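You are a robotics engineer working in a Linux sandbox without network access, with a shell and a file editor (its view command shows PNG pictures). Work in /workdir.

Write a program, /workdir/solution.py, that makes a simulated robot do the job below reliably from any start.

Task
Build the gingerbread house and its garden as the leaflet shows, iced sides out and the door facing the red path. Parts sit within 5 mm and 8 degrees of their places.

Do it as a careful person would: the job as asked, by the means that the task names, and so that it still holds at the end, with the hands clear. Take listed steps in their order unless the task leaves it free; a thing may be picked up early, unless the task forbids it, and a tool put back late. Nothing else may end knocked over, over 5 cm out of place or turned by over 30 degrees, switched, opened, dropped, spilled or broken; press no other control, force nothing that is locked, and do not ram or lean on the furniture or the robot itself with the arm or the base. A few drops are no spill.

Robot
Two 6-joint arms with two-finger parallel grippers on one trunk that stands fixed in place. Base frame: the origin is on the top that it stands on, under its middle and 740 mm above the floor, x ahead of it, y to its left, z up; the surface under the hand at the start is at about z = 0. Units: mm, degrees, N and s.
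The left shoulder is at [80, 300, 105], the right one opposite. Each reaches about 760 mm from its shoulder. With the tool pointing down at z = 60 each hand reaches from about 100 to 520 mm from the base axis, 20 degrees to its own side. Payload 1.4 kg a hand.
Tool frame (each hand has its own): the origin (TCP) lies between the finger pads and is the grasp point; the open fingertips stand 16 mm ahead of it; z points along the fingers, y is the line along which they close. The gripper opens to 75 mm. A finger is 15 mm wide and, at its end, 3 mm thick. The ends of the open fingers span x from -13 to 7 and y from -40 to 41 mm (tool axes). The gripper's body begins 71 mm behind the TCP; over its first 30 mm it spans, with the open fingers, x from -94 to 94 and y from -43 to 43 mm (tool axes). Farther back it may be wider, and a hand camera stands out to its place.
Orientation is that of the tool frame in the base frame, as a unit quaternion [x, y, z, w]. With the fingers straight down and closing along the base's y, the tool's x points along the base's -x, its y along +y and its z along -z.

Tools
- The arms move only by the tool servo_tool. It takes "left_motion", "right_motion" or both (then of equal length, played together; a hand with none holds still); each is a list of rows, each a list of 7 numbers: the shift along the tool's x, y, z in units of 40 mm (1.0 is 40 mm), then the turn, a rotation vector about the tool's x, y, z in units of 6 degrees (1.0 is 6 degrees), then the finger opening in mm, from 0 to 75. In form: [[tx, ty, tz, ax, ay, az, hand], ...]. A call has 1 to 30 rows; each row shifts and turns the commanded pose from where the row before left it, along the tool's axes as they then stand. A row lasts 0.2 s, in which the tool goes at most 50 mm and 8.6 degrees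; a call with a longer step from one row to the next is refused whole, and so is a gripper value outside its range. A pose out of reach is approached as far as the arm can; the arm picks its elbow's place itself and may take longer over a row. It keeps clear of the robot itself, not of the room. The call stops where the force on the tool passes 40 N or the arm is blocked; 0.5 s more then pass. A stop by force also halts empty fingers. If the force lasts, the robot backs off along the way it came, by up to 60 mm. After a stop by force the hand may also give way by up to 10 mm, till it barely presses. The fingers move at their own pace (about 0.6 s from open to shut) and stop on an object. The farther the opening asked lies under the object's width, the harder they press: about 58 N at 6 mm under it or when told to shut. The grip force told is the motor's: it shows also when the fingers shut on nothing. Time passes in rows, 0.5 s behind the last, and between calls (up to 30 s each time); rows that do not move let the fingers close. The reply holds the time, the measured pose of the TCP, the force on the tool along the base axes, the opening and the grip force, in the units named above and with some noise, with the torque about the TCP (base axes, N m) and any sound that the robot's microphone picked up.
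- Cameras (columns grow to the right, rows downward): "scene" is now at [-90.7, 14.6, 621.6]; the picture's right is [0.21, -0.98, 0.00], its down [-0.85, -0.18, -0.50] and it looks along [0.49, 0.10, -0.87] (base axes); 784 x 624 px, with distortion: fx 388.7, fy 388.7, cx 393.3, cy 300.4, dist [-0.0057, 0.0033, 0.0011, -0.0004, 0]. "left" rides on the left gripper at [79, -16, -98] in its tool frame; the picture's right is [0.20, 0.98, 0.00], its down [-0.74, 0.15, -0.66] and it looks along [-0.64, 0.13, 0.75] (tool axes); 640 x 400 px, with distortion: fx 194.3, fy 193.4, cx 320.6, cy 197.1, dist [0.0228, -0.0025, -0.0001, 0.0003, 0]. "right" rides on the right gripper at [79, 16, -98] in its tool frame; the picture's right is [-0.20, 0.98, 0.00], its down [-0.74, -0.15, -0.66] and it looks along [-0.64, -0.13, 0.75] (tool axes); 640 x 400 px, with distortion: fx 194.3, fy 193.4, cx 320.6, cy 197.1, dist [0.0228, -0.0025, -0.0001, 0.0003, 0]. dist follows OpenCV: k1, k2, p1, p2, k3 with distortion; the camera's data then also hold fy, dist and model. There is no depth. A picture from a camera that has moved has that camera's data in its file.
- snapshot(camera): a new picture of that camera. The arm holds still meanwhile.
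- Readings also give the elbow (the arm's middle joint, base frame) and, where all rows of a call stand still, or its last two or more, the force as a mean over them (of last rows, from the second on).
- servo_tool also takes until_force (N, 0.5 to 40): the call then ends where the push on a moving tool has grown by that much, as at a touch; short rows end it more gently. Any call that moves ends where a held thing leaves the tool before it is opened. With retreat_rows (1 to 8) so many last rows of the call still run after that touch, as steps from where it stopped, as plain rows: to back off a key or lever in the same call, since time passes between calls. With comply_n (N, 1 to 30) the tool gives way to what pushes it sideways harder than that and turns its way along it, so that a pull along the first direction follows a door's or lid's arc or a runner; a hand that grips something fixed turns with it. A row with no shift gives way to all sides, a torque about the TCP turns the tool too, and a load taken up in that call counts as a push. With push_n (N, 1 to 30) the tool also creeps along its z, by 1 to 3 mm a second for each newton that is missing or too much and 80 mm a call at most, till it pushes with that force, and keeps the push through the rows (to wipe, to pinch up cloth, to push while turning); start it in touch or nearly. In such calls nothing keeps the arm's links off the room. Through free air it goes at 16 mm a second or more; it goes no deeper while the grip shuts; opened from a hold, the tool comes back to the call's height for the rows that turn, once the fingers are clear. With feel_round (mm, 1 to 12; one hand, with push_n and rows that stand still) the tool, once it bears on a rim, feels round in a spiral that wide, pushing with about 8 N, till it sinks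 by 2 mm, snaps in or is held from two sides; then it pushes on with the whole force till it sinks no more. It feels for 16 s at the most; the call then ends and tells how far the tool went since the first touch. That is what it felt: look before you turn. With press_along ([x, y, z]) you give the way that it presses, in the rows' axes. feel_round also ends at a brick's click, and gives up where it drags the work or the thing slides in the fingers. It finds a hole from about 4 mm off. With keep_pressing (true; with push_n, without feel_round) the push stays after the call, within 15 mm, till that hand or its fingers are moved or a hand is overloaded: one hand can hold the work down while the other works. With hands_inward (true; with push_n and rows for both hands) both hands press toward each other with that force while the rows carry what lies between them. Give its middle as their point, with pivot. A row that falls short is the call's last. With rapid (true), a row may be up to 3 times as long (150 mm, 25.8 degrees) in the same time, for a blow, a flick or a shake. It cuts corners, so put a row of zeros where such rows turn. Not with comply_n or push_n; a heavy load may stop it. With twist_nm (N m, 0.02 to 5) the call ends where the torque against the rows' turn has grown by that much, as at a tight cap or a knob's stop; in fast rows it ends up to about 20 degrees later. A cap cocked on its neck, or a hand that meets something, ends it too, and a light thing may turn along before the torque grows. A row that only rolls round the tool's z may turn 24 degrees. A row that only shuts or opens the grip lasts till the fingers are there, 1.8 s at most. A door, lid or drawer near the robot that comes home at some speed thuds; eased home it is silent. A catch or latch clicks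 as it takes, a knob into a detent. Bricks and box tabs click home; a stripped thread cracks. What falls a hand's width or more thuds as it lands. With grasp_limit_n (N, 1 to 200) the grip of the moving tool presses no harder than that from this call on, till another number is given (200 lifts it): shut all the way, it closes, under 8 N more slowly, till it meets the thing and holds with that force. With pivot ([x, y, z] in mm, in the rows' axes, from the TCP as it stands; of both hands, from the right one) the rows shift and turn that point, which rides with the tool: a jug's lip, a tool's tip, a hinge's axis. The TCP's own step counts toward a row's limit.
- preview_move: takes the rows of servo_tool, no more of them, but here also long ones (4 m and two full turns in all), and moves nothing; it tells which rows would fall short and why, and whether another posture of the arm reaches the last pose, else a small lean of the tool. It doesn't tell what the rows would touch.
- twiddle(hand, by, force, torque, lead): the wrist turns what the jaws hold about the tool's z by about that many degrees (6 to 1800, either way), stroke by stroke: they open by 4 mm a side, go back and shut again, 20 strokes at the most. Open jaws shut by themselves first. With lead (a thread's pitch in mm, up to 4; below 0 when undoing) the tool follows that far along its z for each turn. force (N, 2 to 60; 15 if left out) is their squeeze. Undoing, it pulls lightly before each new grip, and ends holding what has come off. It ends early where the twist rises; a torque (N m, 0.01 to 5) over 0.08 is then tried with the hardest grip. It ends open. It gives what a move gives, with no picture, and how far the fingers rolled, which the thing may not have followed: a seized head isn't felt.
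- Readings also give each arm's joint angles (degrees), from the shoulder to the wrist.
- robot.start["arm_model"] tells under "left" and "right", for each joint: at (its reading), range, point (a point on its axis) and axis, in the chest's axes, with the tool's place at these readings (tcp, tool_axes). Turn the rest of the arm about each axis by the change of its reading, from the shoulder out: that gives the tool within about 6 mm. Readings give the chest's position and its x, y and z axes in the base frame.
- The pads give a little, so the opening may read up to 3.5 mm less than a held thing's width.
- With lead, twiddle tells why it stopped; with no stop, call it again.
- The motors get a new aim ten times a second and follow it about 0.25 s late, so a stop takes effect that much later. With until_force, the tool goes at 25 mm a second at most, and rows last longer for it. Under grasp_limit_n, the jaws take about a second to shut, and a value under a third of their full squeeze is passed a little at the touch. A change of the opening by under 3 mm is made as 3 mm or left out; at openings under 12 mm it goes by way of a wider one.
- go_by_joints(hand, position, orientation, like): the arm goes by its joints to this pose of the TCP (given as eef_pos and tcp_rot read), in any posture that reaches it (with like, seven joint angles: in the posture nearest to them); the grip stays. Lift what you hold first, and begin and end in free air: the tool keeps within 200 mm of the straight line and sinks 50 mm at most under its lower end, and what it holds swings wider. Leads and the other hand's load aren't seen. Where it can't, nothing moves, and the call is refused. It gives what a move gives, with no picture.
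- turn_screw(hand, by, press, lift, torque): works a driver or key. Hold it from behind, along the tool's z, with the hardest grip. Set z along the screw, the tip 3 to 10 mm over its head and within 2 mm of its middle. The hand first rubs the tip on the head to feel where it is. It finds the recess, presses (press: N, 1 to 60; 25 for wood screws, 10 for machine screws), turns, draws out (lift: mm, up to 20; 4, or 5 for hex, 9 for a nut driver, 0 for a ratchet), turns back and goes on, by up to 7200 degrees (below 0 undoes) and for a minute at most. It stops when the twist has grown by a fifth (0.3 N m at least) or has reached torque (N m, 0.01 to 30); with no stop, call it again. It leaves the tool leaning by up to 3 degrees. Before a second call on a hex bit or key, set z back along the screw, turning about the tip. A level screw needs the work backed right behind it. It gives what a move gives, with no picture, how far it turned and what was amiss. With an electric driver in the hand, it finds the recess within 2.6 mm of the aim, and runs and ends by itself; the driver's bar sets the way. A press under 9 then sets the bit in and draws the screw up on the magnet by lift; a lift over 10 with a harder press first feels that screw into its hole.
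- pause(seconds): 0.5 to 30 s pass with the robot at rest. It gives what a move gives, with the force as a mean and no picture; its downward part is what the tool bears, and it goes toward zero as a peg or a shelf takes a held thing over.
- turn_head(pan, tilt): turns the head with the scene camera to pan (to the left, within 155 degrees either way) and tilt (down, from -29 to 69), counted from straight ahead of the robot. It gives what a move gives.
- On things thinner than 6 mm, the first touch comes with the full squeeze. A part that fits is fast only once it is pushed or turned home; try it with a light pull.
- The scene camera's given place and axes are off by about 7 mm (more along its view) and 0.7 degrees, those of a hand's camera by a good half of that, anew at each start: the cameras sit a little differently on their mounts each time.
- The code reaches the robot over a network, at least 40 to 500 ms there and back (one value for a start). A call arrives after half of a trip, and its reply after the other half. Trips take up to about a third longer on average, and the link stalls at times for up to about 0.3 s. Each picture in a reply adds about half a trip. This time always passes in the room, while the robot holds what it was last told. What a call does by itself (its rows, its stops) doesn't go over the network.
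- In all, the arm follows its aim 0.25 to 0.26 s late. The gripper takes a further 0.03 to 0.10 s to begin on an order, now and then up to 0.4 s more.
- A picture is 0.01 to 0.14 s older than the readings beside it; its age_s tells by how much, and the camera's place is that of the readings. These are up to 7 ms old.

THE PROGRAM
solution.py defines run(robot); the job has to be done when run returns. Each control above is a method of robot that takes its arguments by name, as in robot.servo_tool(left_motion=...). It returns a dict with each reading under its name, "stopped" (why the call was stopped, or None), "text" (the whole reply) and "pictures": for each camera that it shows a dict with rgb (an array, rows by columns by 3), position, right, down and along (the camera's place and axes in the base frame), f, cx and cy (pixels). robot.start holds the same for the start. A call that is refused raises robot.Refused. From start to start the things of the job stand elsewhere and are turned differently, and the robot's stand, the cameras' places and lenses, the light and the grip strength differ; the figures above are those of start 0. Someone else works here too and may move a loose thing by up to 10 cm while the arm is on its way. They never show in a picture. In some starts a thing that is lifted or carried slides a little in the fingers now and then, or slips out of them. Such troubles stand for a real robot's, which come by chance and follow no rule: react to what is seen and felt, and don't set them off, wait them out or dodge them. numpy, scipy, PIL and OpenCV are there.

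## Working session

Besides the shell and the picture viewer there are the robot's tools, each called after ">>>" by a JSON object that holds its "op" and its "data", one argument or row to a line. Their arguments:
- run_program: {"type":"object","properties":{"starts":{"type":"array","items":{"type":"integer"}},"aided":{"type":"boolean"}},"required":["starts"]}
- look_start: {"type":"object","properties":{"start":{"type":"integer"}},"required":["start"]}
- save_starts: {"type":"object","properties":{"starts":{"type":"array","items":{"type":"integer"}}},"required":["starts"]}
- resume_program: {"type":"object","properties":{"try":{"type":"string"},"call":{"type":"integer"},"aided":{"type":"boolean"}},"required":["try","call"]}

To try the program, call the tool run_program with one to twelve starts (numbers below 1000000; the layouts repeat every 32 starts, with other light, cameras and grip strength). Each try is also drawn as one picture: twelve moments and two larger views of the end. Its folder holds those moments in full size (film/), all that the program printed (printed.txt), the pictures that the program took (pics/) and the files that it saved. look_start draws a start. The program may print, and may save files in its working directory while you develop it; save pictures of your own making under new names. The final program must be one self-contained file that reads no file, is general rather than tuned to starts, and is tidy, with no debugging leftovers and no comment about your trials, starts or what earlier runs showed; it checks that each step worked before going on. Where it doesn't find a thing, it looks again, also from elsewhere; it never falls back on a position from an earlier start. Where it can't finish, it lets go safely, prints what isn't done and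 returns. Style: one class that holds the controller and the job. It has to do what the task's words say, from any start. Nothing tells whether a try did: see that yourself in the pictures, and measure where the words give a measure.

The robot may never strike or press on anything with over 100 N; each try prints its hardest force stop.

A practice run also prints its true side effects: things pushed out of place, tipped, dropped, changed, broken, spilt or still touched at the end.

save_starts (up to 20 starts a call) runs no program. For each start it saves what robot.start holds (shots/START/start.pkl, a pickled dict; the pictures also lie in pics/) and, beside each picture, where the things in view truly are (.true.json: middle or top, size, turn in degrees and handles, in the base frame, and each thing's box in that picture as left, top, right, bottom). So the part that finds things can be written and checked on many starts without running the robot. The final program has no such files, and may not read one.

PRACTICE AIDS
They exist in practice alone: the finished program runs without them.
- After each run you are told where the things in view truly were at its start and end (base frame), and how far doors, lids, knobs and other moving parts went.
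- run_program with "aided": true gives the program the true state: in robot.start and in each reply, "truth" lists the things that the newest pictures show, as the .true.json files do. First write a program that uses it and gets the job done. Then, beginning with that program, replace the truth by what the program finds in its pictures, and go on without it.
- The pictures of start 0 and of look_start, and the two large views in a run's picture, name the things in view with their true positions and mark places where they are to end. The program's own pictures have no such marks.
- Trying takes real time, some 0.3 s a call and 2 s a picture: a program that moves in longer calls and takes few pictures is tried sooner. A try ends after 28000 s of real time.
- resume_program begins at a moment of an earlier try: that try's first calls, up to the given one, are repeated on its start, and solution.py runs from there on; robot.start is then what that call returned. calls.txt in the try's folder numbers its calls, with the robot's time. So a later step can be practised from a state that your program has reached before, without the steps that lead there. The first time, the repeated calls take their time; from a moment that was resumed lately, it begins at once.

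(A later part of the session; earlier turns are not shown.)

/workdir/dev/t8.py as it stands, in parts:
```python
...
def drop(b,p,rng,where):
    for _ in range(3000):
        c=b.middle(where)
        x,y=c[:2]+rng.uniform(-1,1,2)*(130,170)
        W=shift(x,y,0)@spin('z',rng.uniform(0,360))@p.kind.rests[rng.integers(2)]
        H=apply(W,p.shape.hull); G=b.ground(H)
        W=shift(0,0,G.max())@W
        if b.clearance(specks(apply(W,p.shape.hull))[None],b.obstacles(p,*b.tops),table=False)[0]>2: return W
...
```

>>> {"op": "run_program", "data": {
  "starts": [97,98,99,100,101,102,103,105,106,109],
  "aided": true
}}

```text
start 97: the program ran to its end; ended at 345 s after 194 calls; force stops 0; side effects: none; picture: runs/027_start97/film.png
truly, at the start (base frame, mm): snow board middle [308.0, 167.0, 9.0], turned -93.0 degrees; front gable middle [416.0, 550.0, 68.0], turned -3.0 degrees; side wall middle [409.0, 424.0, 40.0], turned -3.0 degrees; roof panel middle [236.0, 312.0, 30.0], turned -133.0 degrees; lower tree half middle [457.0, -39.0, 39.0], turned 0.0 degrees; upper tree half middle [457.0, -167.0, 45.0], turned 0.0 degrees; garden fence middle [381.0, -39.0, 27.0], turned 0.0 degrees; back gable middle [412.0, 488.0, 68.0], turned -3.0 degrees; side wall middle [405.0, 360.0, 40.0], turned -3.0 degrees; roof panel middle [216.0, 613.0, 26.0], turned -135.0 degrees; lower tree half middle [457.0, -103.0, 39.0], turned 0.0 degrees; upper tree half middle [457.0, -231.0, 45.0], turned 0.0 degrees; garden fence middle [381.0, -103.0, 27.0], turned 0.0 degrees; gingerbread man middle [381.0, -167.0, 37.0], turned 0.0 degrees; candy stick middle [235.0, -135.0, 26.0], turned -90.0 degrees; red lollipop middle [427.0, -279.0, 16.0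], turned -35.0 degrees
truly, at the end (base frame, mm): snow board middle [308.0, 167.0, 9.0], turned -93.0 degrees; front gable middle [416.0, 550.0, 68.0], turned -3.0 degrees; side wall middle [409.0, 424.0, 40.0], turned -3.0 degrees; roof panel middle [132.0, 30.0, 13.0], turned 177.0 degrees; lower tree half middle [438.0, 89.0, 10.0], turned -9.0 degrees; upper tree half middle [303.0, -35.0, 20.0], turned 103.0 degrees; garden fence middle [381.0, -39.0, 27.0], turned 0.0 degrees; back gable middle [412.0, 488.0, 68.0], turned -3.0 degrees; side wall middle [405.0, 360.0, 40.0], turned -3.0 degrees; roof panel middle [216.0, 613.0, 26.0], turned -135.0 degrees; lower tree half middle [250.0, 65.0, 41.0], turned 87.0 degrees; upper tree half middle [250.0, 65.0, 59.0], turned -3.0 degrees; garden fence middle [381.0, -103.0, 27.0], turned 0.0 degrees; gingerbread man middle [381.0, -167.0, 37.0], turned 0.0 degrees; candy stick middle [235.0, -135.0, 26.0], turned -90.0 degrees; red lollipop middle [427.0, -279.0, 16.0], turned -35.0 degrees
LOG /workdir/logs/31090449_15557
TEST 4 ['right lower tree half', 'right upper tree half']
EMPTY ['left wall', 'right wall', 'back gable', 'front gable', 'orange lollipop', 'red lollipop', 'green gumdrop', 'purple gumdrop', 'yellow gumdrop', 'left roof panel', 'right roof panel', 'candy stick', 'left lower tree half', 'left upper tree half', 'left fence', 'right fence', 'gingerbread man'] real 412

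start 98: the program ran to its end; ended at 775 s after 478 calls; force stops 0; side effects: none; picture: runs/027_start98/film.png
truly, at the start (base frame, mm): snow board middle [327.0, -120.0, 9.0], turned -92.0 degrees; front gable middle [426.0, 266.0, 68.0], turned -2.0 degrees; side wall middle [421.0, 140.0, 40.0], turned -2.0 degrees; roof panel middle [161.0, 89.0, 25.0], turned 31.0 degrees; lower tree half middle [457.0, -339.0, 39.0], turned 0.0 degrees; upper tree half middle [457.0, -467.0, 45.0], turned 0.0 degrees; garden fence middle [381.0, -339.0, 27.0], turned 0.0 degrees; back gable middle [424.0, 204.0, 68.0], turned -2.0 degrees; side wall middle [419.0, 76.0, 40.0], turned -2.0 degrees; roof panel middle [234.0, 312.0, 28.0], turned 178.0 degrees; lower tree half middle [457.0, -403.0, 39.0], turned 0.0 degrees; upper tree half middle [457.0, -531.0, 45.0], turned 0.0 degrees; garden fence middle [381.0, -403.0, 27.0], turned 0.0 degrees; gingerbread man middle [381.0, -467.0, 37.0], turned 0.0 degrees; candy stick middle [235.0, -435.0, 26.0], turned -90.0 degrees; red lollipop middle [490.0, -634.0, 8.0], turned 140.0 degrees
truly, at the end (base frame, mm): snow board middle [327.0, -120.0, 9.0], turned -92.0 degrees; front gable middle [433.0, 262.0, 21.0], turned 26.0 degrees; side wall middle [421.0, 140.0, 40.0], turned -2.0 degrees; roof panel middle [161.0, 89.0, 25.0], turned 30.0 degrees; lower tree half middle [457.0, -339.0, 39.0], turned 0.0 degrees; upper tree half middle [457.0, -467.0, 45.0], turned 0.0 degrees; garden fence middle [314.0, -66.0, 22.0], turned -48.0 degrees; back gable middle [423.0, 198.0, 68.0], turned -2.0 degrees; side wall middle [419.0, 76.0, 40.0], turned -2.0 degrees; roof panel middle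 [226.0, 321.0, 26.0], turned 180.0 degrees; lower tree half middle [457.0, -403.0, 39.0], turned 0.0 degrees; upper tree half middle [457.0, -531.0, 45.0], turned 0.0 degrees; garden fence middle [239.0, -64.0, 29.0], turned 88.0 degrees; gingerbread man middle [381.0, -467.0, 37.0], turned 0.0 degrees; candy stick middle [235.0, -435.0, 26.0], turned -90.0 degrees; red lollipop middle [490.0, -634.0, 8.0], turned 140.0 degrees
LOG /workdir/logs/31090433_15542
TEST 3 ['front gable', 'left fence']
128 TEXT ['heard: thud']
EMPTY ['left wall', 'right wall', 'back gable', 'front gable', 'orange lollipop', 'red lollipop', 'green gumdrop', 'purple gumdrop', 'yellow gumdrop', 'left roof panel', 'right roof panel', 'candy stick', 'left lower tree half', 'right lower tree half', 'left upper tree half', 'right upper tree half', 'right fence', 'gingerbread man'] real 778

start 99: the program ran to its end; ended at 728 s after 414 calls; force stops 0; side effects: none; picture: runs/027_start99/film.png
truly, at the start (base frame, mm): snow board middle [345.0, 160.0, 9.0], turned -90.0 degrees; front gable middle [408.0, 548.0, 68.0], turned 3.0 degrees; side wall middle [414.0, 421.0, 40.0], turned 3.0 degrees; roof panel middle [391.0, 87.0, 31.0], turned 176.0 degrees; lower tree half middle [457.0, -39.0, 39.0], turned 0.0 degrees; upper tree half middle [457.0, -167.0, 45.0], turned 0.0 degrees; garden fence middle [381.0, -39.0, 27.0], turned 0.0 degrees; back gable middle [411.0, 485.0, 68.0], turned 3.0 degrees; side wall middle [417.0, 357.0, 40.0], turned 3.0 degrees; roof panel middle [224.0, 536.0, 29.0], turned -100.0 degrees; lower tree half middle [457.0, -103.0, 39.0], turned 0.0 degrees; upper tree half middle [457.0, -231.0, 45.0], turned 0.0 degrees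; garden fence middle [381.0, -103.0, 27.0], turned 0.0 degrees; gingerbread man middle [381.0, -167.0, 37.0], turned 0.0 degrees; candy stick middle [235.0, -135.0, 26.0], turned -90.0 degrees; red lollipop middle [553.0, -143.0, 8.0], turned 130.0 degrees
truly, at the end (base frame, mm): snow board middle [345.0, 160.0, 9.0], turned -90.0 degrees; front gable middle [408.0, 548.0, 68.0], turned 3.0 degrees; side wall middle [461.0, 353.0, 51.0], turned 2.0 degrees; roof panel middle [141.0, 64.0, 13.0], turned 34.0 degrees; lower tree half middle [293.0, 265.0, 41.0], turned -90.0 degrees; upper tree half middle [457.0, -167.0, 45.0], turned 0.0 degrees; garden fence middle [381.0, -39.0, 27.0], turned 0.0 degrees; back gable middle [410.0, 485.0, 68.0], turned 3.0 degrees; side wall middle [417.0, 358.0, 40.0], turned 2.0 degrees; roof panel middle [224.0, 536.0, 29.0], turned -100.0 degrees; lower tree half middle [457.0, -103.0, 39.0], turned 0.0 degrees; upper tree half middle [457.0, -231.0, 45.0], turned 0.0 degrees; garden fence middle [381.0, -103.0, 27.0], turned 0.0 degrees; gingerbread man middle [381.0, -167.0, 37.0], turned 0.0 degrees; candy stick middle [235.0, -135.0, 26.0], turned -90.0 degrees; red lollipop middle [553.0, -143.0, 8.0], turned 130.0 degrees
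LOG /workdir/logs/31090449_15565
TEST 5 ['+left lower tree half', 'left upper tree half', 'right wall']
                             ~~~~~~~~~^^^^^^
  File "/workdir/dev/house.py", line 2261, in work_on
    self.note_setback(part, trouble)
    ~~~~~~~~~~~~~~~~~^^^^^^^^^^^^^^^
  File "/workdir/dev/spy.py", line 76, in note_setback
    if s.most<0: raise Abort()
                 ^^^^^^^^^^^^^
spy.Abort

EMPTY ['left wall', 'right wall', 'back gable', 'front gable', 'orange lollipop', 'red lollipop', 'green gumdrop', 'purple gumdrop', 'yellow gumdrop', 'left roof panel', 'right roof panel', 'candy stick', 'right lower tree half', 'left upper tree half', 'right upper tree half', 'left fence', 'right fence', 'gingerbread man'] real 744

start 100: the program ran to its end; ended at 991 s after 621 calls; force stops 0; side effects: ginger man broken; picture: runs/027_start100/film.png
truly, at the start (base frame, mm): snow board middle [353.0, -136.0, 9.0], turned -90.0 degrees; front gable middle [402.0, 274.0, 68.0], turned -4.0 degrees; side wall middle [392.0, 147.0, 40.0], turned -4.0 degrees; roof panel middle [243.0, -95.0, 30.0], turned 76.0 degrees; lower tree half middle [457.0, -339.0, 39.0], turned 0.0 degrees; upper tree half middle [457.0, -467.0, 45.0], turned 0.0 degrees; garden fence middle [381.0, -339.0, 27.0], turned 0.0 degrees; back gable middle [397.0, 211.0, 68.0], turned -4.0 degrees; side wall middle [387.0, 84.0, 40.0], turned -4.0 degrees; roof panel middle [249.0, 255.0, 29.0], turned -94.0 degrees; lower tree half middle [457.0, -403.0, 39.0], turned 0.0 degrees; upper tree half middle [457.0, -531.0, 45.0], turned 0.0 degrees; garden fence middle [381.0, -403.0, 27.0], turned 0.0 degrees; gingerbread man middle [381.0, -467.0, 37.0], turned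 0.0 degrees; candy stick middle [235.0, -435.0, 26.0], turned -90.0 degrees; red lollipop middle [343.0, -648.0, 8.0], turned 87.0 degrees
truly, at the end (base frame, mm): snow board middle [353.0, -137.0, 9.0], turned -90.0 degrees; front gable middle [402.0, 273.0, 68.0], turned -4.0 degrees; side wall middle [392.0, 147.0, 40.0], turned -5.0 degrees; roof panel middle [188.0, -71.0, 13.0], turned -1.0 degrees; lower tree half middle [457.0, -339.0, 39.0], turned 0.0 degrees; upper tree half middle [457.0, -467.0, 45.0], turned 0.0 degrees; back gable middle [440.0, -139.0, 70.0], turned 90.0 degrees; side wall middle [387.0, 84.0, 40.0], turned -4.0 degrees; roof panel middle [249.0, 255.0, 29.0], turned -94.0 degrees; upper tree half middle [457.0, -531.0, 45.0], turned 0.0 degrees; gingerbread man middle [378.0, -86.0, 24.0], turned -1.0 degrees; red lollipop middle [343.0, -648.0, 8.0], turned 87.0 degrees; gingerbread house right board middle [345.0, -435.0, 12.0], turned -90.0 degrees; folded green t-shirt middle [91.0, -819.0, 52.0], turned -90.0 degrees; folded grey t-shirt middle [97.0, -825.0, 31.0], turned -89.0 degrees; folded red t-shirt middle [100.0, -821.0, 10.0], turned -91.0 degrees
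LOG /workdir/logs/31090433_15545
TEST 2 ['back gable', 'gingerbread man']
305 TEXT ['heard: thud']
eturn "would meet" not in self.robot.preview_move(**self.rows(arm, path[picks]))["text"]
                               ~~~~~~~~~~~~~~~~~~~~~~~^^^^^^^^^^^^^^^^^^^^^^^^^^^^^^^
  File "/workdir/dev/spy.py", line 40, in call
    if s.n>s.limit: raise Abort()
                    ^^^^^^^^^^^^^
spy.Abort

EMPTY ['left wall', 'right wall', 'front gable', 'orange lollipop', 'red lollipop', 'green gumdrop', 'purple gumdrop', 'yellow gumdrop', 'left roof panel', 'right roof panel', 'candy stick', 'left lower tree half', 'right lower tree half', 'left upper tree half', 'right upper tree half', 'left fence', 'right fence', 'gingerbread man'] real 943

start 101: the program ran to its end; ended at 792 s after 370 calls; force stops 0; side effects: none; picture: runs/027_start101/film.png
truly, at the start (base frame, mm): snow board middle [356.0, -233.0, 9.0], turned -97.0 degrees; front gable middle [422.0, 179.0, 68.0], turned 1.0 degrees; side wall middle [424.0, 53.0, 40.0], turned 1.0 degrees; roof panel middle [395.0, -191.0, 31.0], turned -60.0 degrees; lower tree half middle [457.0, -439.0, 39.0], turned 0.0 degrees; upper tree half middle [457.0, -567.0, 45.0], turned 0.0 degrees; garden fence middle [381.0, -439.0, 27.0], turned 0.0 degrees; back gable middle [423.0, 117.0, 68.0], turned 1.0 degrees; side wall middle [426.0, -11.0, 40.0], turned 1.0 degrees; roof panel middle [206.0, 96.0, 29.0], turned -126.0 degrees; lower tree half middle [457.0, -503.0, 39.0], turned 0.0 degrees; upper tree half middle [457.0, -631.0, 45.0], turned 0.0 degrees; garden fence middle [381.0, -503.0, 27.0], turned 0.0 degrees; gingerbread man middle [381.0, -567.0, 37.0], turned 0.0 degrees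; candy stick middle [235.0, -535.0, 26.0], turned -90.0 degrees; red lollipop middle [291.0, -731.0, 8.0], turned 36.0 degrees
truly, at the end (base frame, mm): snow board middle [356.0, -233.0, 9.0], turned -97.0 degrees; front gable middle [422.0, 179.0, 68.0], turned 1.0 degrees; side wall middle [443.0, -242.0, 42.0], turned 83.0 degrees; roof panel middle [174.0, -135.0, 13.0], turned -155.0 degrees; lower tree half middle [457.0, -439.0, 39.0], turned 0.0 degrees; upper tree half middle [457.0, -567.0, 45.0], turned 0.0 degrees; garden fence middle [341.0, -396.0, 14.0], turned -109.0 degrees; back gable middle [423.0, 117.0, 68.0], turned 1.0 degrees; side wall middle [389.0, -185.0, 42.0], turned 173.0 degrees; roof panel middle [206.0, 96.0, 29.0], turned -126.0 degrees; lower tree half middle [457.0, -503.0, 39.0], turned 0.0 degrees; upper tree half middle [457.0, -631.0, 45.0], turned 0.0 degrees; garden fence middle [273.0, -171.0, 29.0], turned 83.0 degrees; gingerbread man middle [381.0, -567.0, 37.0], turned 0.0 degrees; candy stick middle [235.0, -535.0, 26.0], turned -90.0 degrees; red lollipop middle [291.0, -731.0, 8.0], turned 36.0 degrees
LOG /workdir/logs/31090453_15577
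TEST 7 ['left fence', 'left wall']
EMPTY ['right wall', 'back gable', 'front gable', 'orange lollipop', 'red lollipop', 'green gumdrop', 'purple gumdrop', 'yellow gumdrop', 'left roof panel', 'right roof panel', 'candy stick', 'left lower tree half', 'right lower tree half', 'left upper tree half', 'right upper tree half', 'right fence', 'gingerbread man'] real 791

start 102: the program ran to its end; ended at 1158 s after 486 calls; force stops 0; side effects: none; picture: runs/027_start102/film.png
truly, at the start (base frame, mm): snow board middle [317.0, 120.0, 9.0], turned -81.0 degrees; front gable middle [406.0, 518.0, 68.0], turned 0.0 degrees; side wall middle [406.0, 391.0, 40.0], turned 0.0 degrees; roof panel middle [181.0, 416.0, 29.0], turned 100.0 degrees; lower tree half middle [457.0, -89.0, 39.0], turned 0.0 degrees; upper tree half middle [457.0, -217.0, 45.0], turned 0.0 degrees; garden fence middle [381.0, -89.0, 27.0], turned 0.0 degrees; back gable middle [406.0, 455.0, 68.0], turned 0.0 degrees; side wall middle [407.0, 327.0, 40.0], turned 0.0 degrees; roof panel middle [257.0, 163.0, 31.0], turned -128.0 degrees; lower tree half middle [457.0, -153.0, 39.0], turned 0.0 degrees; upper tree half middle [457.0, -281.0, 45.0], turned 0.0 degrees; garden fence middle [381.0, -153.0, 27.0], turned 0.0 degrees; gingerbread man middle [381.0, -217.0, 37.0], turned 0.0 degrees; candy stick middle [235.0, -185.0, 26.0], turned -90.0 degrees; red lollipop middle [393.0, -367.0, 8.0], turned 118.0 degrees
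truly, at the end (base frame, mm): snow board middle [317.0, 120.0, 9.0], turned -81.0 degrees; front gable middle [285.0, 116.0, 70.0], turned -81.0 degrees; side wall middle [406.0, 391.0, 40.0], turned 0.0 degrees; roof panel middle [182.0, 416.0, 29.0], turned 100.0 degrees; lower tree half middle [459.0, -90.0, 39.0], turned 1.0 degrees; upper tree half middle [458.0, -218.0, 45.0], turned 0.0 degrees; garden fence middle [381.0, -90.0, 27.0], turned 0.0 degrees; back gable middle [406.0, 455.0, 68.0], turned 0.0 degrees; side wall middle [408.0, 327.0, 40.0], turned 0.0 degrees; roof panel middle [132.0, 74.0, 13.0], turned -164.0 degrees; lower tree half middle [458.0, -154.0, 39.0], turned 0.0 degrees; upper tree half middle [457.0, -282.0, 45.0], turned 0.0 degrees; garden fence middle [381.0, -154.0, 27.0], turned 0.0 degrees; gingerbread man middle [381.0, -218.0, 37.0], turned 0.0 degrees; candy stick middle [235.0, -185.0, 26.0], turned -90.0 degrees; red lollipop middle [321.0, 226.0, 40.0], turned -179.0 degrees
LOG /workdir/logs/31090508_15592
TEST 8 ['red lollipop', 'green gumdrop', 'front gable']
154 TEXT ['heard: thud, thud']
298 TEXT ['heard: thud']
393 TEXT ['heard: thud']
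EMPTY ['left wall', 'right wall', 'back gable', 'orange lollipop', 'green gumdrop', 'purple gumdrop', 'yellow gumdrop', 'left roof panel', 'right roof panel', 'candy stick', 'left lower tree half', 'right lower tree half', 'left upper tree half', 'right upper tree half', 'left fence', 'right fence', 'gingerbread man'] real 1339

start 103: the program ran to its end; ended at 542 s after 317 calls; force stops 0; side effects: none; picture: runs/027_start103/film.png
truly, at the start (base frame, mm): snow board middle [341.0, 159.0, 9.0], turned -85.0 degrees; front gable middle [406.0, 562.0, 68.0], turned -7.0 degrees; side wall middle [391.0, 436.0, 40.0], turned -7.0 degrees; roof panel middle [293.0, 148.0, 31.0], turned 127.0 degrees; lower tree half middle [457.0, -39.0, 39.0], turned 0.0 degrees; upper tree half middle [457.0, -167.0, 45.0], turned 0.0 degrees; garden fence middle [381.0, -39.0, 27.0], turned 0.0 degrees; back gable middle [398.0, 500.0, 68.0], turned -7.0 degrees; side wall middle [383.0, 373.0, 40.0], turned -7.0 degrees; roof panel middle [229.0, 643.0, 25.0], turned -3.0 degrees; lower tree half middle [457.0, -103.0, 39.0], turned 0.0 degrees; upper tree half middle [457.0, -231.0, 45.0], turned 0.0 degrees; garden fence middle [381.0, -103.0, 27.0], turned 0.0 degrees; gingerbread man middle [381.0, -167.0, 37.0], turned 0.0 degrees; candy stick middle [235.0, -135.0, 26.0], turned -90.0 degrees; red lollipop middle [113.0, 7.0, 8.0], turned -85.0 degrees
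truly, at the end (base frame, mm): snow board middle [341.0, 159.0, 9.0], turned -85.0 degrees; front gable middle [406.0, 562.0, 68.0], turned -7.0 degrees; side wall middle [492.0, 337.0, 36.0], turned -5.0 degrees; roof panel middle [127.0, 127.0, 13.0], turned 109.0 degrees; lower tree half middle [457.0, -39.0, 39.0], turned 0.0 degrees; upper tree half middle [457.0, -167.0, 45.0], turned 0.0 degrees; garden fence middle [318.0, -17.0, 20.0], turned -28.0 degrees; back gable middle [398.0, 500.0, 68.0], turned -7.0 degrees; side wall middle [364.0, 212.0, 42.0], turned -175.0 degrees; lower tree half middle [457.0, -103.0, 39.0], turned 0.0 degrees; upper tree half middle [457.0, -231.0, 45.0], turned 0.0 degrees; garden fence middle [255.0, 99.0, 29.0], turned 94.0 degrees; gingerbread man middle [381.0, -167.0, 37.0], turned 0.0 degrees; candy stick middle [235.0, -135.0, 26.0], turned -90.0 degrees; red lollipop middle [113.0, 7.0, 8.0], turned -85.0 degrees; orange lollipop middle [436.0, -353.0, 8.0], turned 120.0 degrees
LOG /workdir/logs/31090432_15521
TEST 0 ['left wall', 'right fence']
158 TEXT ['heard: thud']
EMPTY ['right wall', 'back gable', 'front gable', 'orange lollipop', 'red lollipop', 'green gumdrop', 'purple gumdrop', 'yellow gumdrop', 'left roof panel', 'right roof panel', 'candy stick', 'left lower tree half', 'right lower tree half', 'left upper tree half', 'right upper tree half', 'left fence', 'gingerbread man'] real 577

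start 105: the program ran to its end; ended at 1340 s after 621 calls; force stops 0; side effects: ginger trunk1 is still touched; picture: runs/027_start105/film.png
truly, at the start (base frame, mm): snow board middle [330.0, 153.0, 9.0], turned -88.0 degrees; front gable middle [423.0, 558.0, 68.0], turned 2.0 degrees; side wall middle [427.0, 432.0, 40.0], turned 2.0 degrees; roof panel middle [226.0, 179.0, 31.0], turned 148.0 degrees; lower tree half middle [457.0, -39.0, 39.0], turned 0.0 degrees; upper tree half middle [457.0, -167.0, 45.0], turned 0.0 degrees; garden fence middle [381.0, -39.0, 27.0], turned 0.0 degrees; back gable middle [425.0, 496.0, 68.0], turned 2.0 degrees; side wall middle [429.0, 368.0, 40.0], turned 2.0 degrees; roof panel middle [181.0, 482.0, 27.0], turned -77.0 degrees; lower tree half middle [457.0, -103.0, 39.0], turned 0.0 degrees; upper tree half middle [457.0, -231.0, 45.0], turned 0.0 degrees; garden fence middle [381.0, -103.0, 27.0], turned 0.0 degrees; gingerbread man middle [381.0, -167.0, 37.0], turned 0.0 degrees; candy stick middle [235.0, -135.0, 26.0], turned -90.0 degrees; red lollipop middle [182.0, -147.0, 16.0], turned -136.0 degrees
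truly, at the end (base frame, mm): snow board middle [330.0, 153.0, 9.0], turned -89.0 degrees; front gable middle [423.0, 558.0, 68.0], turned 2.0 degrees; roof panel middle [121.0, 78.0, 13.0], turned -141.0 degrees; lower tree half middle [267.0, 46.0, 42.0], turned 91.0 degrees; upper tree half middle [457.0, -167.0, 45.0], turned 0.0 degrees; garden fence middle [381.0, -39.0, 27.0], turned 0.0 degrees; back gable middle [425.0, 496.0, 68.0], turned 2.0 degrees; side wall middle [429.0, 368.0, 40.0], turned 2.0 degrees; roof panel middle [181.0, 482.0, 27.0], turned -77.0 degrees; lower tree half middle [282.0, 46.0, 57.0], turned 91.0 degrees; upper tree half middle [457.0, -231.0, 45.0], turned 0.0 degrees; garden fence middle [381.0, -103.0, 27.0], turned 0.0 degrees; gingerbread man middle [381.0, -167.0, 37.0], turned 0.0 degrees; candy stick middle [235.0, -135.0, 26.0], turned -90.0 degrees; red lollipop middle [178.0, -152.0, 15.0], turned -136.0 degrees; orange lollipop middle [406.0, 264.0, 40.0], turned -117.0 degrees
LOG /workdir/logs/31090508_15600
TEST 9 ['purple gumdrop', 'orange lollipop', 'right lower tree half']
,path,**k)
                ~~~~~~~~~~~~^^^^^^^^^^^^^^
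  File "/workdir/dev/house.py", line 1508, in play
    reply = self.robot.servo_tool(**self.rows(arm, piece), **options)
  File "/workdir/dev/spy.py", line 40, in call
    if s.n>s.limit: raise Abort()
                    ^^^^^^^^^^^^^
spy.Abort

EMPTY ['left wall', 'right wall', 'back gable', 'front gable', 'red lollipop', 'green gumdrop', 'yellow gumdrop', 'left roof panel', 'right roof panel', 'candy stick', 'left lower tree half', 'right lower tree half', 'left upper tree half', 'right upper tree half', 'left fence', 'right fence', 'gingerbread man'] real 1734

start 106: the program ran to its end; ended at 721 s after 425 calls; force stops 0; side effects: none; picture: runs/027_start106/film.png
truly, at the start (base frame, mm): snow board middle [339.0, 171.0, 9.0], turned -103.0 degrees; front gable middle [401.0, 570.0, 68.0], turned -2.0 degrees; side wall middle [397.0, 443.0, 40.0], turned -2.0 degrees; roof panel middle [231.0, 152.0, 31.0], turned -153.0 degrees; lower tree half middle [457.0, -39.0, 39.0], turned 0.0 degrees; upper tree half middle [457.0, -167.0, 45.0], turned 0.0 degrees; garden fence middle [381.0, -39.0, 27.0], turned 0.0 degrees; back gable middle [399.0, 507.0, 68.0], turned -2.0 degrees; side wall middle [394.0, 379.0, 40.0], turned -2.0 degrees; roof panel middle [206.0, 601.0, 29.0], turned -154.0 degrees; lower tree half middle [457.0, -103.0, 39.0], turned 0.0 degrees; upper tree half middle [457.0, -231.0, 45.0], turned 0.0 degrees; garden fence middle [381.0, -103.0, 27.0], turned 0.0 degrees; gingerbread man middle [381.0, -167.0, 37.0], turned 0.0 degrees; candy stick middle [235.0, -135.0, 26.0], turned -90.0 degrees; red lollipop middle [577.0, -153.0, 8.0], turned 81.0 degrees
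truly, at the end (base frame, mm): snow board middle [339.0, 171.0, 9.0], turned -103.0 degrees; front gable middle [401.0, 570.0, 68.0], turned -2.0 degrees; side wall middle [467.0, 414.0, 18.0], turned -28.0 degrees; roof panel middle [135.0, -49.0, 13.0], turned -9.0 degrees; lower tree half middle [402.0, 88.0, 53.0], turned 31.0 degrees; upper tree half middle [457.0, -166.0, 45.0], turned 0.0 degrees; garden fence middle [381.0, -38.0, 27.0], turned 0.0 degrees; back gable middle [399.0, 507.0, 68.0], turned -2.0 degrees; side wall middle [354.0, 115.0, 42.0], turned -13.0 degrees; roof panel middle [206.0, 601.0, 29.0], turned -154.0 degrees; lower tree half middle [313.0, 287.0, 41.0], turned 76.0 degrees; upper tree half middle [457.0, -230.0, 45.0], turned 0.0 degrees; garden fence middle [381.0, -102.0, 27.0], turned 0.0 degrees; gingerbread man middle [381.0, -166.0, 37.0], turned 0.0 degrees; candy stick middle [235.0, -135.0, 26.0], turned -90.0 degrees; red lollipop middle [577.0, -153.0, 8.0], turned 81.0 degrees
LOG /workdir/logs/31090433_15533
TEST 1 ['right wall', 'left lower tree half']
137 TEXT ['heard: thud']
EMPTY ['left wall', 'back gable', 'front gable', 'orange lollipop', 'red lollipop', 'green gumdrop', 'purple gumdrop', 'yellow gumdrop', 'left roof panel', 'right roof panel', 'candy stick', 'right lower tree half', 'left upper tree half', 'right upper tree half', 'left fence', 'right fence', 'gingerbread man'] real 729

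start 109: the program ran to its end; ended at 994 s after 621 calls; force stops 0; side effects: none; picture: runs/027_start109/film.png
truly, at the start (base frame, mm): snow board middle [348.0, -148.0, 9.0], turned -90.0 degrees; front gable middle [389.0, 260.0, 68.0], turned 6.0 degrees; side wall middle [402.0, 134.0, 40.0], turned 6.0 degrees; roof panel middle [167.0, 9.0, 27.0], turned 135.0 degrees; lower tree half middle [457.0, -339.0, 39.0], turned 0.0 degrees; upper tree half middle [457.0, -467.0, 45.0], turned 0.0 degrees; garden fence middle [381.0, -339.0, 27.0], turned 0.0 degrees; back gable middle [395.0, 197.0, 68.0], turned 6.0 degrees; side wall middle [409.0, 70.0, 40.0], turned 6.0 degrees; roof panel middle [205.0, 306.0, 24.0], turned -29.0 degrees; lower tree half middle [457.0, -403.0, 39.0], turned 0.0 degrees; upper tree half middle [457.0, -531.0, 45.0], turned 0.0 degrees; garden fence middle [381.0, -403.0, 27.0], turned 0.0 degrees; gingerbread man middle [381.0, -467.0, 37.0], turned 0.0 degrees; candy stick middle [235.0, -435.0, 26.0], turned -90.0 degrees; red lollipop middle [408.0, -642.0, 8.0], turned 38.0 degrees
truly, at the end (base frame, mm): snow board middle [348.0, -148.0, 9.0], turned -90.0 degrees; front gable middle [389.0, 259.0, 68.0], turned 6.0 degrees; side wall middle [402.0, 134.0, 40.0], turned 6.0 degrees; roof panel middle [167.0, 9.0, 27.0], turned 135.0 degrees; lower tree half middle [457.0, -339.0, 39.0], turned 0.0 degrees; garden fence middle [381.0, -339.0, 27.0], turned 0.0 degrees; back gable middle [516.0, -250.0, 51.0], turned 88.0 degrees; side wall middle [409.0, 70.0, 40.0], turned 6.0 degrees; roof panel middle [205.0, 306.0, 24.0], turned -29.0 degrees; lower tree half middle [457.0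, -403.0, 39.0], turned 0.0 degrees; garden fence middle [381.0, -403.0, 27.0], turned 0.0 degrees; gingerbread man middle [347.0, -393.0, 35.0], turned -5.0 degrees; yellow gumdrop middle [173.0, -143.0, 15.0], turned -33.0 degrees; purple gumdrop middle [305.0, -403.0, 31.0], turned -1.0 degrees; gingerbread house left board middle [314.0, 156.0, 8.0], turned -84.0 degrees; gingerbread house leaflet middle [601.0, -140.0, 133.0], turned -90.0 degrees
LOG /workdir/logs/31090452_15581
TEST 6 ['gingerbread man', 'back gable']
322 TEXT ['heard: thud']
,path,**k)
                ~~~~~~~~~~~~^^^^^^^^^^^^^^
  File "/workdir/dev/house.py", line 1508, in play
    reply = self.robot.servo_tool(**self.rows(arm, piece), **options)
  File "/workdir/dev/spy.py", line 40, in call
    if s.n>s.limit: raise Abort()
                    ^^^^^^^^^^^^^
spy.Abort

EMPTY ['left wall', 'right wall', 'back gable', 'front gable', 'orange lollipop', 'red lollipop', 'green gumdrop', 'purple gumdrop', 'yellow gumdrop', 'left roof panel', 'right roof panel', 'candy stick', 'left lower tree half', 'right lower tree half', 'left upper tree half', 'right upper tree half', 'left fence', 'right fence', 'gingerbread man'] real 917
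```

```bash
cd /workdir/dev
cat ev.sh lg.sh; for l in 15557 15542 15565 15545; do echo "=== $l"; grep -v '^   ' ../logs/*_$l/log.txt | grep -v '^  \|plan ' | cut -c1-130 | head -45; done
```

```text
#!/bin/bash
# ev.sh logid [from to]: events
d=$(ls -d /workdir/logs/*$1* | tail -1)
grep -E "^[0-9]" $d/log.txt | awk -v a=${2:-0} -v b=${3:-99999} '$1+0>=a && $1+0<=b' | grep -vE " MOVE | plan " | sed -E 's/ t[0-9]+//; s/ +/ /g; s/\[ /[/g; s/ \]/]/g; s/TROUBLE (the )?/!/; s/PUT .* > /+/' | ( [ -z "$V" ] && sed -E 's/^([0-9]+ \+.*) \[.*/\1/' || cat ) | awk '{n=$1; $1=""; if($0==p){c++} else {if(c)printf "x%d",c+1; printf "; %s%s",n,$0; c=0}; p=$0} END{if(c)printf "x%d",c+1; print ""}'
#!/bin/bash
# lg.sh logdir from to : compact log
d=$(ls -d /workdir/logs/*$1* | tail -1)
awk -v a=$2 -v b=$3 '$1+0>=a && $1+0<=b' $d/log.txt | grep -v " jaws True" | sed -E 's/ +/ /g; s/ sd \[.*//; s/ play//; s/\[ /[/g; s/ \]/]/g' | tr -d "'" | cut -c1-140
=== 15557
0 t0 TEST 4 ['right lower tree half', 'right upper tree half']
59 t106 MOVE roof [242.7 323.8  15. ]
92 t163 PUT roof > table [-0.5  0.6  1.9 -0.  -0.1 -0.1]
93 t163 MOVE roof [235.3 316.9  31.1]
99 t171 TROUBLE the roof is not where it was seen
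113 t189 MOVE lower tree [459.4 -28.8  39.7]
125 t214 DROP lower tree [406.9   5.6  90.9]
126 t215 TROUBLE the lower tree slipped out of the right hand
127 t215 MOVE lower tree [462.2 -92.8  39.3]
153 t264 PUT lower tree > right lower tree half [ 1.2 -0.4  0.1 -0.  -0.   0.1]
153 t264 DONE right lower tree half True
154 t264 MOVE upper tree [ 464.  -155.8   44.7]
164 t286 DROP upper tree [392.1 -48.4 132.4]
165 t287 TROUBLE the upper tree slipped out of the right hand
166 t287 MOVE upper tree [ 465.9 -219.8   44.8]
192 t338 PUT upper tree > right upper tree half [ 0.4  0.  -0.1  0.2 -0.1  0.8]
192 t338 DONE right upper tree half True
194 t345 END real 412 cpu 41
=== 15542
0 t0 TEST 3 ['front gable', 'left fence']
116 t188 MOVE front gable [421.3 268.8  67.9]
127 t210 DROP front gable [411.4 254.3 197.4]
128 t211 TROUBLE the front gable slipped out of the left hand
137 t222 MOVE front gable [219.4 297.1  19.8]
146 t235 HANDOVER
146 t235 rim left 70 [  0.   15.2 -12.8] spare 16.0
168 t275 TROUBLE the front gable is not where it was seen
182 t295 MOVE front gable [229.7 295.4  17.7]
191 t308 TROUBLE the front gable is not where it was seen
262 t421 TROUBLE cannot find the front gable
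277 t439 MOVE front gable [208.8 286.4   9.1]
289 t457 HANDOVER
289 t457 rim left 70 [  0.   15.9 -16.6] spare 16.0
304 t490 TROUBLE the fingers missed the front gable
304 t490 DONE front gable False
305 t490 MOVE fence [ 377.2 -337.1   27.4]
317 t513 DROP fence [ 309.  -125.7   67.6]
318 t514 TROUBLE the fence slipped out of the right hand
341 t551 MOVE fence [344.9 -95.8  24.9]
347 t559 TROUBLE the fence is not where it was seen
426 t684 TROUBLE cannot find the fence
450 t719 MOVE fence [ 378.1 -402.1   26.6]
476 t769 PUT fence > left fence [ 0.  -0.1 -0.1  3.9  0.   0.2]
476 t769 DONE left fence True
478 t775 END real 778 cpu 99
=== 15565
0 t0 TEST 5 ['+left lower tree half', 'left upper tree half', 'right wall']
101 t171 MOVE roof [378.4  92.7  30.1]
132 t231 PUT roof > table [-0.6 -1.1  3.3 -0.4  0.2  0.1]
133 t231 gone purple gumdrop [293.7 -97.8  30.5]
139 t242 MOVE yellow gumdrop [273.4 170.3  34.5]
173 t315 PUT yellow gumdrop > table [-0.7 -1.8  0.4 -0.2 -0.  -0.6]
174 t315 MOVE lower tree [446.4 -34.7  39.5]
199 t365 PUT lower tree > left lower tree half [-0.8 -0.   0.   0.   0.1  0.3]
199 t365 DONE +left lower tree half True
200 t365 MOVE upper tree [ 447.8 -162.9   44.6]
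200 t365 TROUBLE no way to take the upper tree to its place
201 t365 MOVE upper tree [ 447.5 -227.    44.5]
201 t365 TROUBLE no way to take the upper tree to its place
203 t365 MOVE upper tree [ 447.8 -162.9   44.6]
203 t365 TROUBLE no way to take the upper tree to its place
205 t365 MOVE upper tree [ 447.9 -162.9   44.6]
205 t365 TROUBLE no way to take the upper tree to its place
207 t365 MOVE upper tree [ 447.9 -162.9   44.6]
207 t365 TROUBLE no way to take the upper tree to its place
209 t365 MOVE upper tree [ 447.5 -227.1   44.5]
209 t365 TROUBLE no way to take the upper tree to its place
211 t365 MOVE upper tree [ 447.5 -227.1   44.5]
211 t365 TROUBLE no way to take the upper tree to its place
213 t365 MOVE upper tree [ 447.5 -227.1   44.5]
213 t365 TROUBLE no way to take the upper tree to its place
215 t365 MOVE upper tree [ 447.9 -162.9   44.6]
215 t365 TROUBLE no way to take the upper tree to its place
215 t365 DONE left upper tree half False
216 t365 MOVE wall [402.4 426.6  39.5]
226 t398 DROP wall [434.4 354.8 141.2]
227 t399 TROUBLE the wall slipped out of the left hand
293 t511 TROUBLE cannot find the wall
365 t635 TROUBLE cannot find the wall
387 t667 MOVE wall [406.8 362.3  39.5]
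396 t690 TROUBLE the fingers missed the wall
397 t690 MOVE wall [ 26.6 847.4   6. ]
403 t701 TROUBLE the wall is not where it was seen
404 t701 MOVE wall [405.9 362.1  39.3]
414 t728 TROUBLE the fingers missed the wall
Traceback (most recent call last):
house.Trouble: the fingers missed the wall

During handling of the above exception, another exception occurred:

Traceback (most recent call last):
=== 15545
0 t0 TEST 2 ['back gable', 'gingerbread man']
151 t231 MOVE roof [243.3 -97.   21.8]
185 t288 PUT roof > table [ 0.5  0.1  2.9  0.5 -0.3 -0.2]
186 t288 MOVE back gable [395.6 209.5  68.2]
198 t314 DROP back gable [394.7 148.5 163.2]
199 t316 TROUBLE the back gable slipped out of the left hand
200 t316 gone purple gumdrop [ 309.8 -405.9   30.7]
200 t316 MOVE back gable [418.6 200.5  32.4]
206 t322 TROUBLE the back gable is not where it was seen
207 t322 MOVE back gable [432.2 196.2  34.2]
216 t334 HANDOVER
216 t334 rim left 16.6 [ 36.7 -14.7  85.2] spare 16.0
261 t425 PUT back gable > back gable [-0.8  0.6  0.   0.7 -0.1  0. ]
261 t425 DONE back gable True
262 t425 MOVE man [ 384.4 -470.3   37.3]
272 t448 DROP man [ 356.3 -248.6  101.6]
273 t448 TROUBLE the man slipped out of the right hand
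274 t448 MOVE man [ 366.5 -216.3   21.6]
283 t460 HANDOVER
283 t460 rim right 40 [  0.  -15.9  34.6] spare 16.0
310 t526 TROUBLE the man slipped out of the left hand
311 t526 MOVE man [ 374.5 -103.    21.5]
322 t546 HANDOVER
322 t546 rim right 40 [-0.  15.  36.4] spare 16.0
331 t566 TROUBLE the fingers missed the man
332 t566 MOVE man [ 377.9 -102.8   21.5]
338 t574 TROUBLE the man is not where it was seen
414 t697 TROUBLE cannot find the man
493 t806 TROUBLE cannot find the man
572 t924 TROUBLE cannot find the man
Traceback (most recent call last):
spy.Abort
621 t990 END real 943 cpu 78
```

```bash
cd /workdir/dev; for l in 15577 15592 15521 15600 15533 15581; do echo "=== $l"; ./ev.sh $l | cut -c1-1800; done
```

```text
=== 15577
; 0 TEST 7 ['left fence', 'left wall']; 189 +table; 200 DROP fence [372. -391.3 78.1]; 201 !fence slipped out of the right hand; 241 +left fence; 241 DONE left fence True; 252 DROP wall [388.9 -108.7 128.1]; 253 !wall slipped out of the right hand; 263 HANDOVER; 263 rim left 59 [-45. -13.8 29.5] spare 16.0; 313 +back gable; 339 +front gable; 368 +left wall; 368 DONE left wall True; 370 END real 791 cpu 54
=== 15592
; 0 TEST 8 ['red lollipop', 'green gumdrop', 'front gable']; 99 +tablex2; 153 DROP red lollipop [416.3 -226.8 276.3]; 154 !red lollipop slipped out of the right hand; 219 TURNED; 236 +table; 285 +red lollipop; 285 DONE red lollipop True; 297 DROP green gumdrop [362. -135.5 126.2]; 298 !green gumdrop slipped out of the right hand; 314 !no way to take the green gumdrop to its placex4; 340 !fingers missed the green gumdropx3; 378 DONE green gumdrop False; 392 DROP front gable [293.6 304.2 275.3]; 393 !front gable slipped out of the left hand; 409 HANDOVER; 409 rim left 16.6 [-43.3 -14.7 91.8] spare 16.0; 418 !no way to hand the front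 gable overx3; 428 +table; 428 !cannot hand the front gable over; 438 HANDOVER; 438 rim left 16.6 [-41.9 -15.2 90.4] spare 16.0; 484 +front gable; 484 DONE front gable True; 486 END real 1339 cpu 247
=== 15521
; 0 TEST 0 ['left wall', 'right fence']; 145 +table; 157 DROP wall [474. 260.9 186.]; 158 !wall slipped out of the left hand; 241 +back gable; 270 +left wall; 270 DONE left wall True; 284 DROP fence [315.6 30.3 69.1]; 285 !fence slipped out of the right hand; 315 +right fence; 315 DONE right fence True; 317 END real 577 cpu 46
=== 15600
; 0 TEST 9 ['purple gumdrop', 'orange lollipop', 'right lower tree half']; 104 +table; 118 DROP purple gumdrop [317.6 -10.8 65.9]; 119 !purple gumdrop slipped out of the right hand; 164 +purple gumdrop; 164 DONE purple gumdrop True; 186 DROP orange lollipop [252. 178.9 66.6]; 187 !orange lollipop slipped out of the right hand; 252 +orange lollipop; 252 DONE orange lollipop True; 265 DROP lower tree [395.3 -11.7 86.6]; 266 !lower tree slipped out of the right hand; 278 HANDOVER; 278 rim right 24 [-0. -14.7 -14.7] spare 16.0; 323 +right lower tree half; 492 !lower tree does not go in; 511 +table; 525 !lower tree does not sit in its place; 537 !no way to take the lower tree to its placex2; 621 END real 1734 cpu 127
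=== 15533
; 0 TEST 1 ['right wall', 'left lower tree half']; 96 +table; 103 !roof is not where it was seen; 136 DROP wall [429.8 389. 220.2]; 137 !wall slipped out of the left hand; 201 +right wall; 201 DONE right wall True; 212 DROP lower tree [422.1 91.2 139.4]; 213 !lower tree slipped out of the left hand; 296 !cannot find the lower treex2; 422 +left lower tree half; 422 DONE left lower tree half True; 425 END real 729 cpu 60
=== 15581
; 0 TEST 6 ['gingerbread man', 'back gable']; 90 +table; 101 DROP man [383.6 -352.6 99.3]; 102 !man slipped out of the right hand; 109 !man is not where it was seen; 110 gone green gumdrop [304.2 -477.4 30.8]; 123 gone man [349.4 -393. 19.]; 188 !cannot find the man; 227 !man is not where it was seen; 298 !cannot find the man; 308 DONE gingerbread man False; 321 DROP back gable [454.6 -218.8 319.]; 322 !back gable slipped out of the right hand; 395 !cannot find the back gable; 433 !back gable is not where it was seen; 508 !cannot find the back gablex2; 621 END real 917 cpu 83
```

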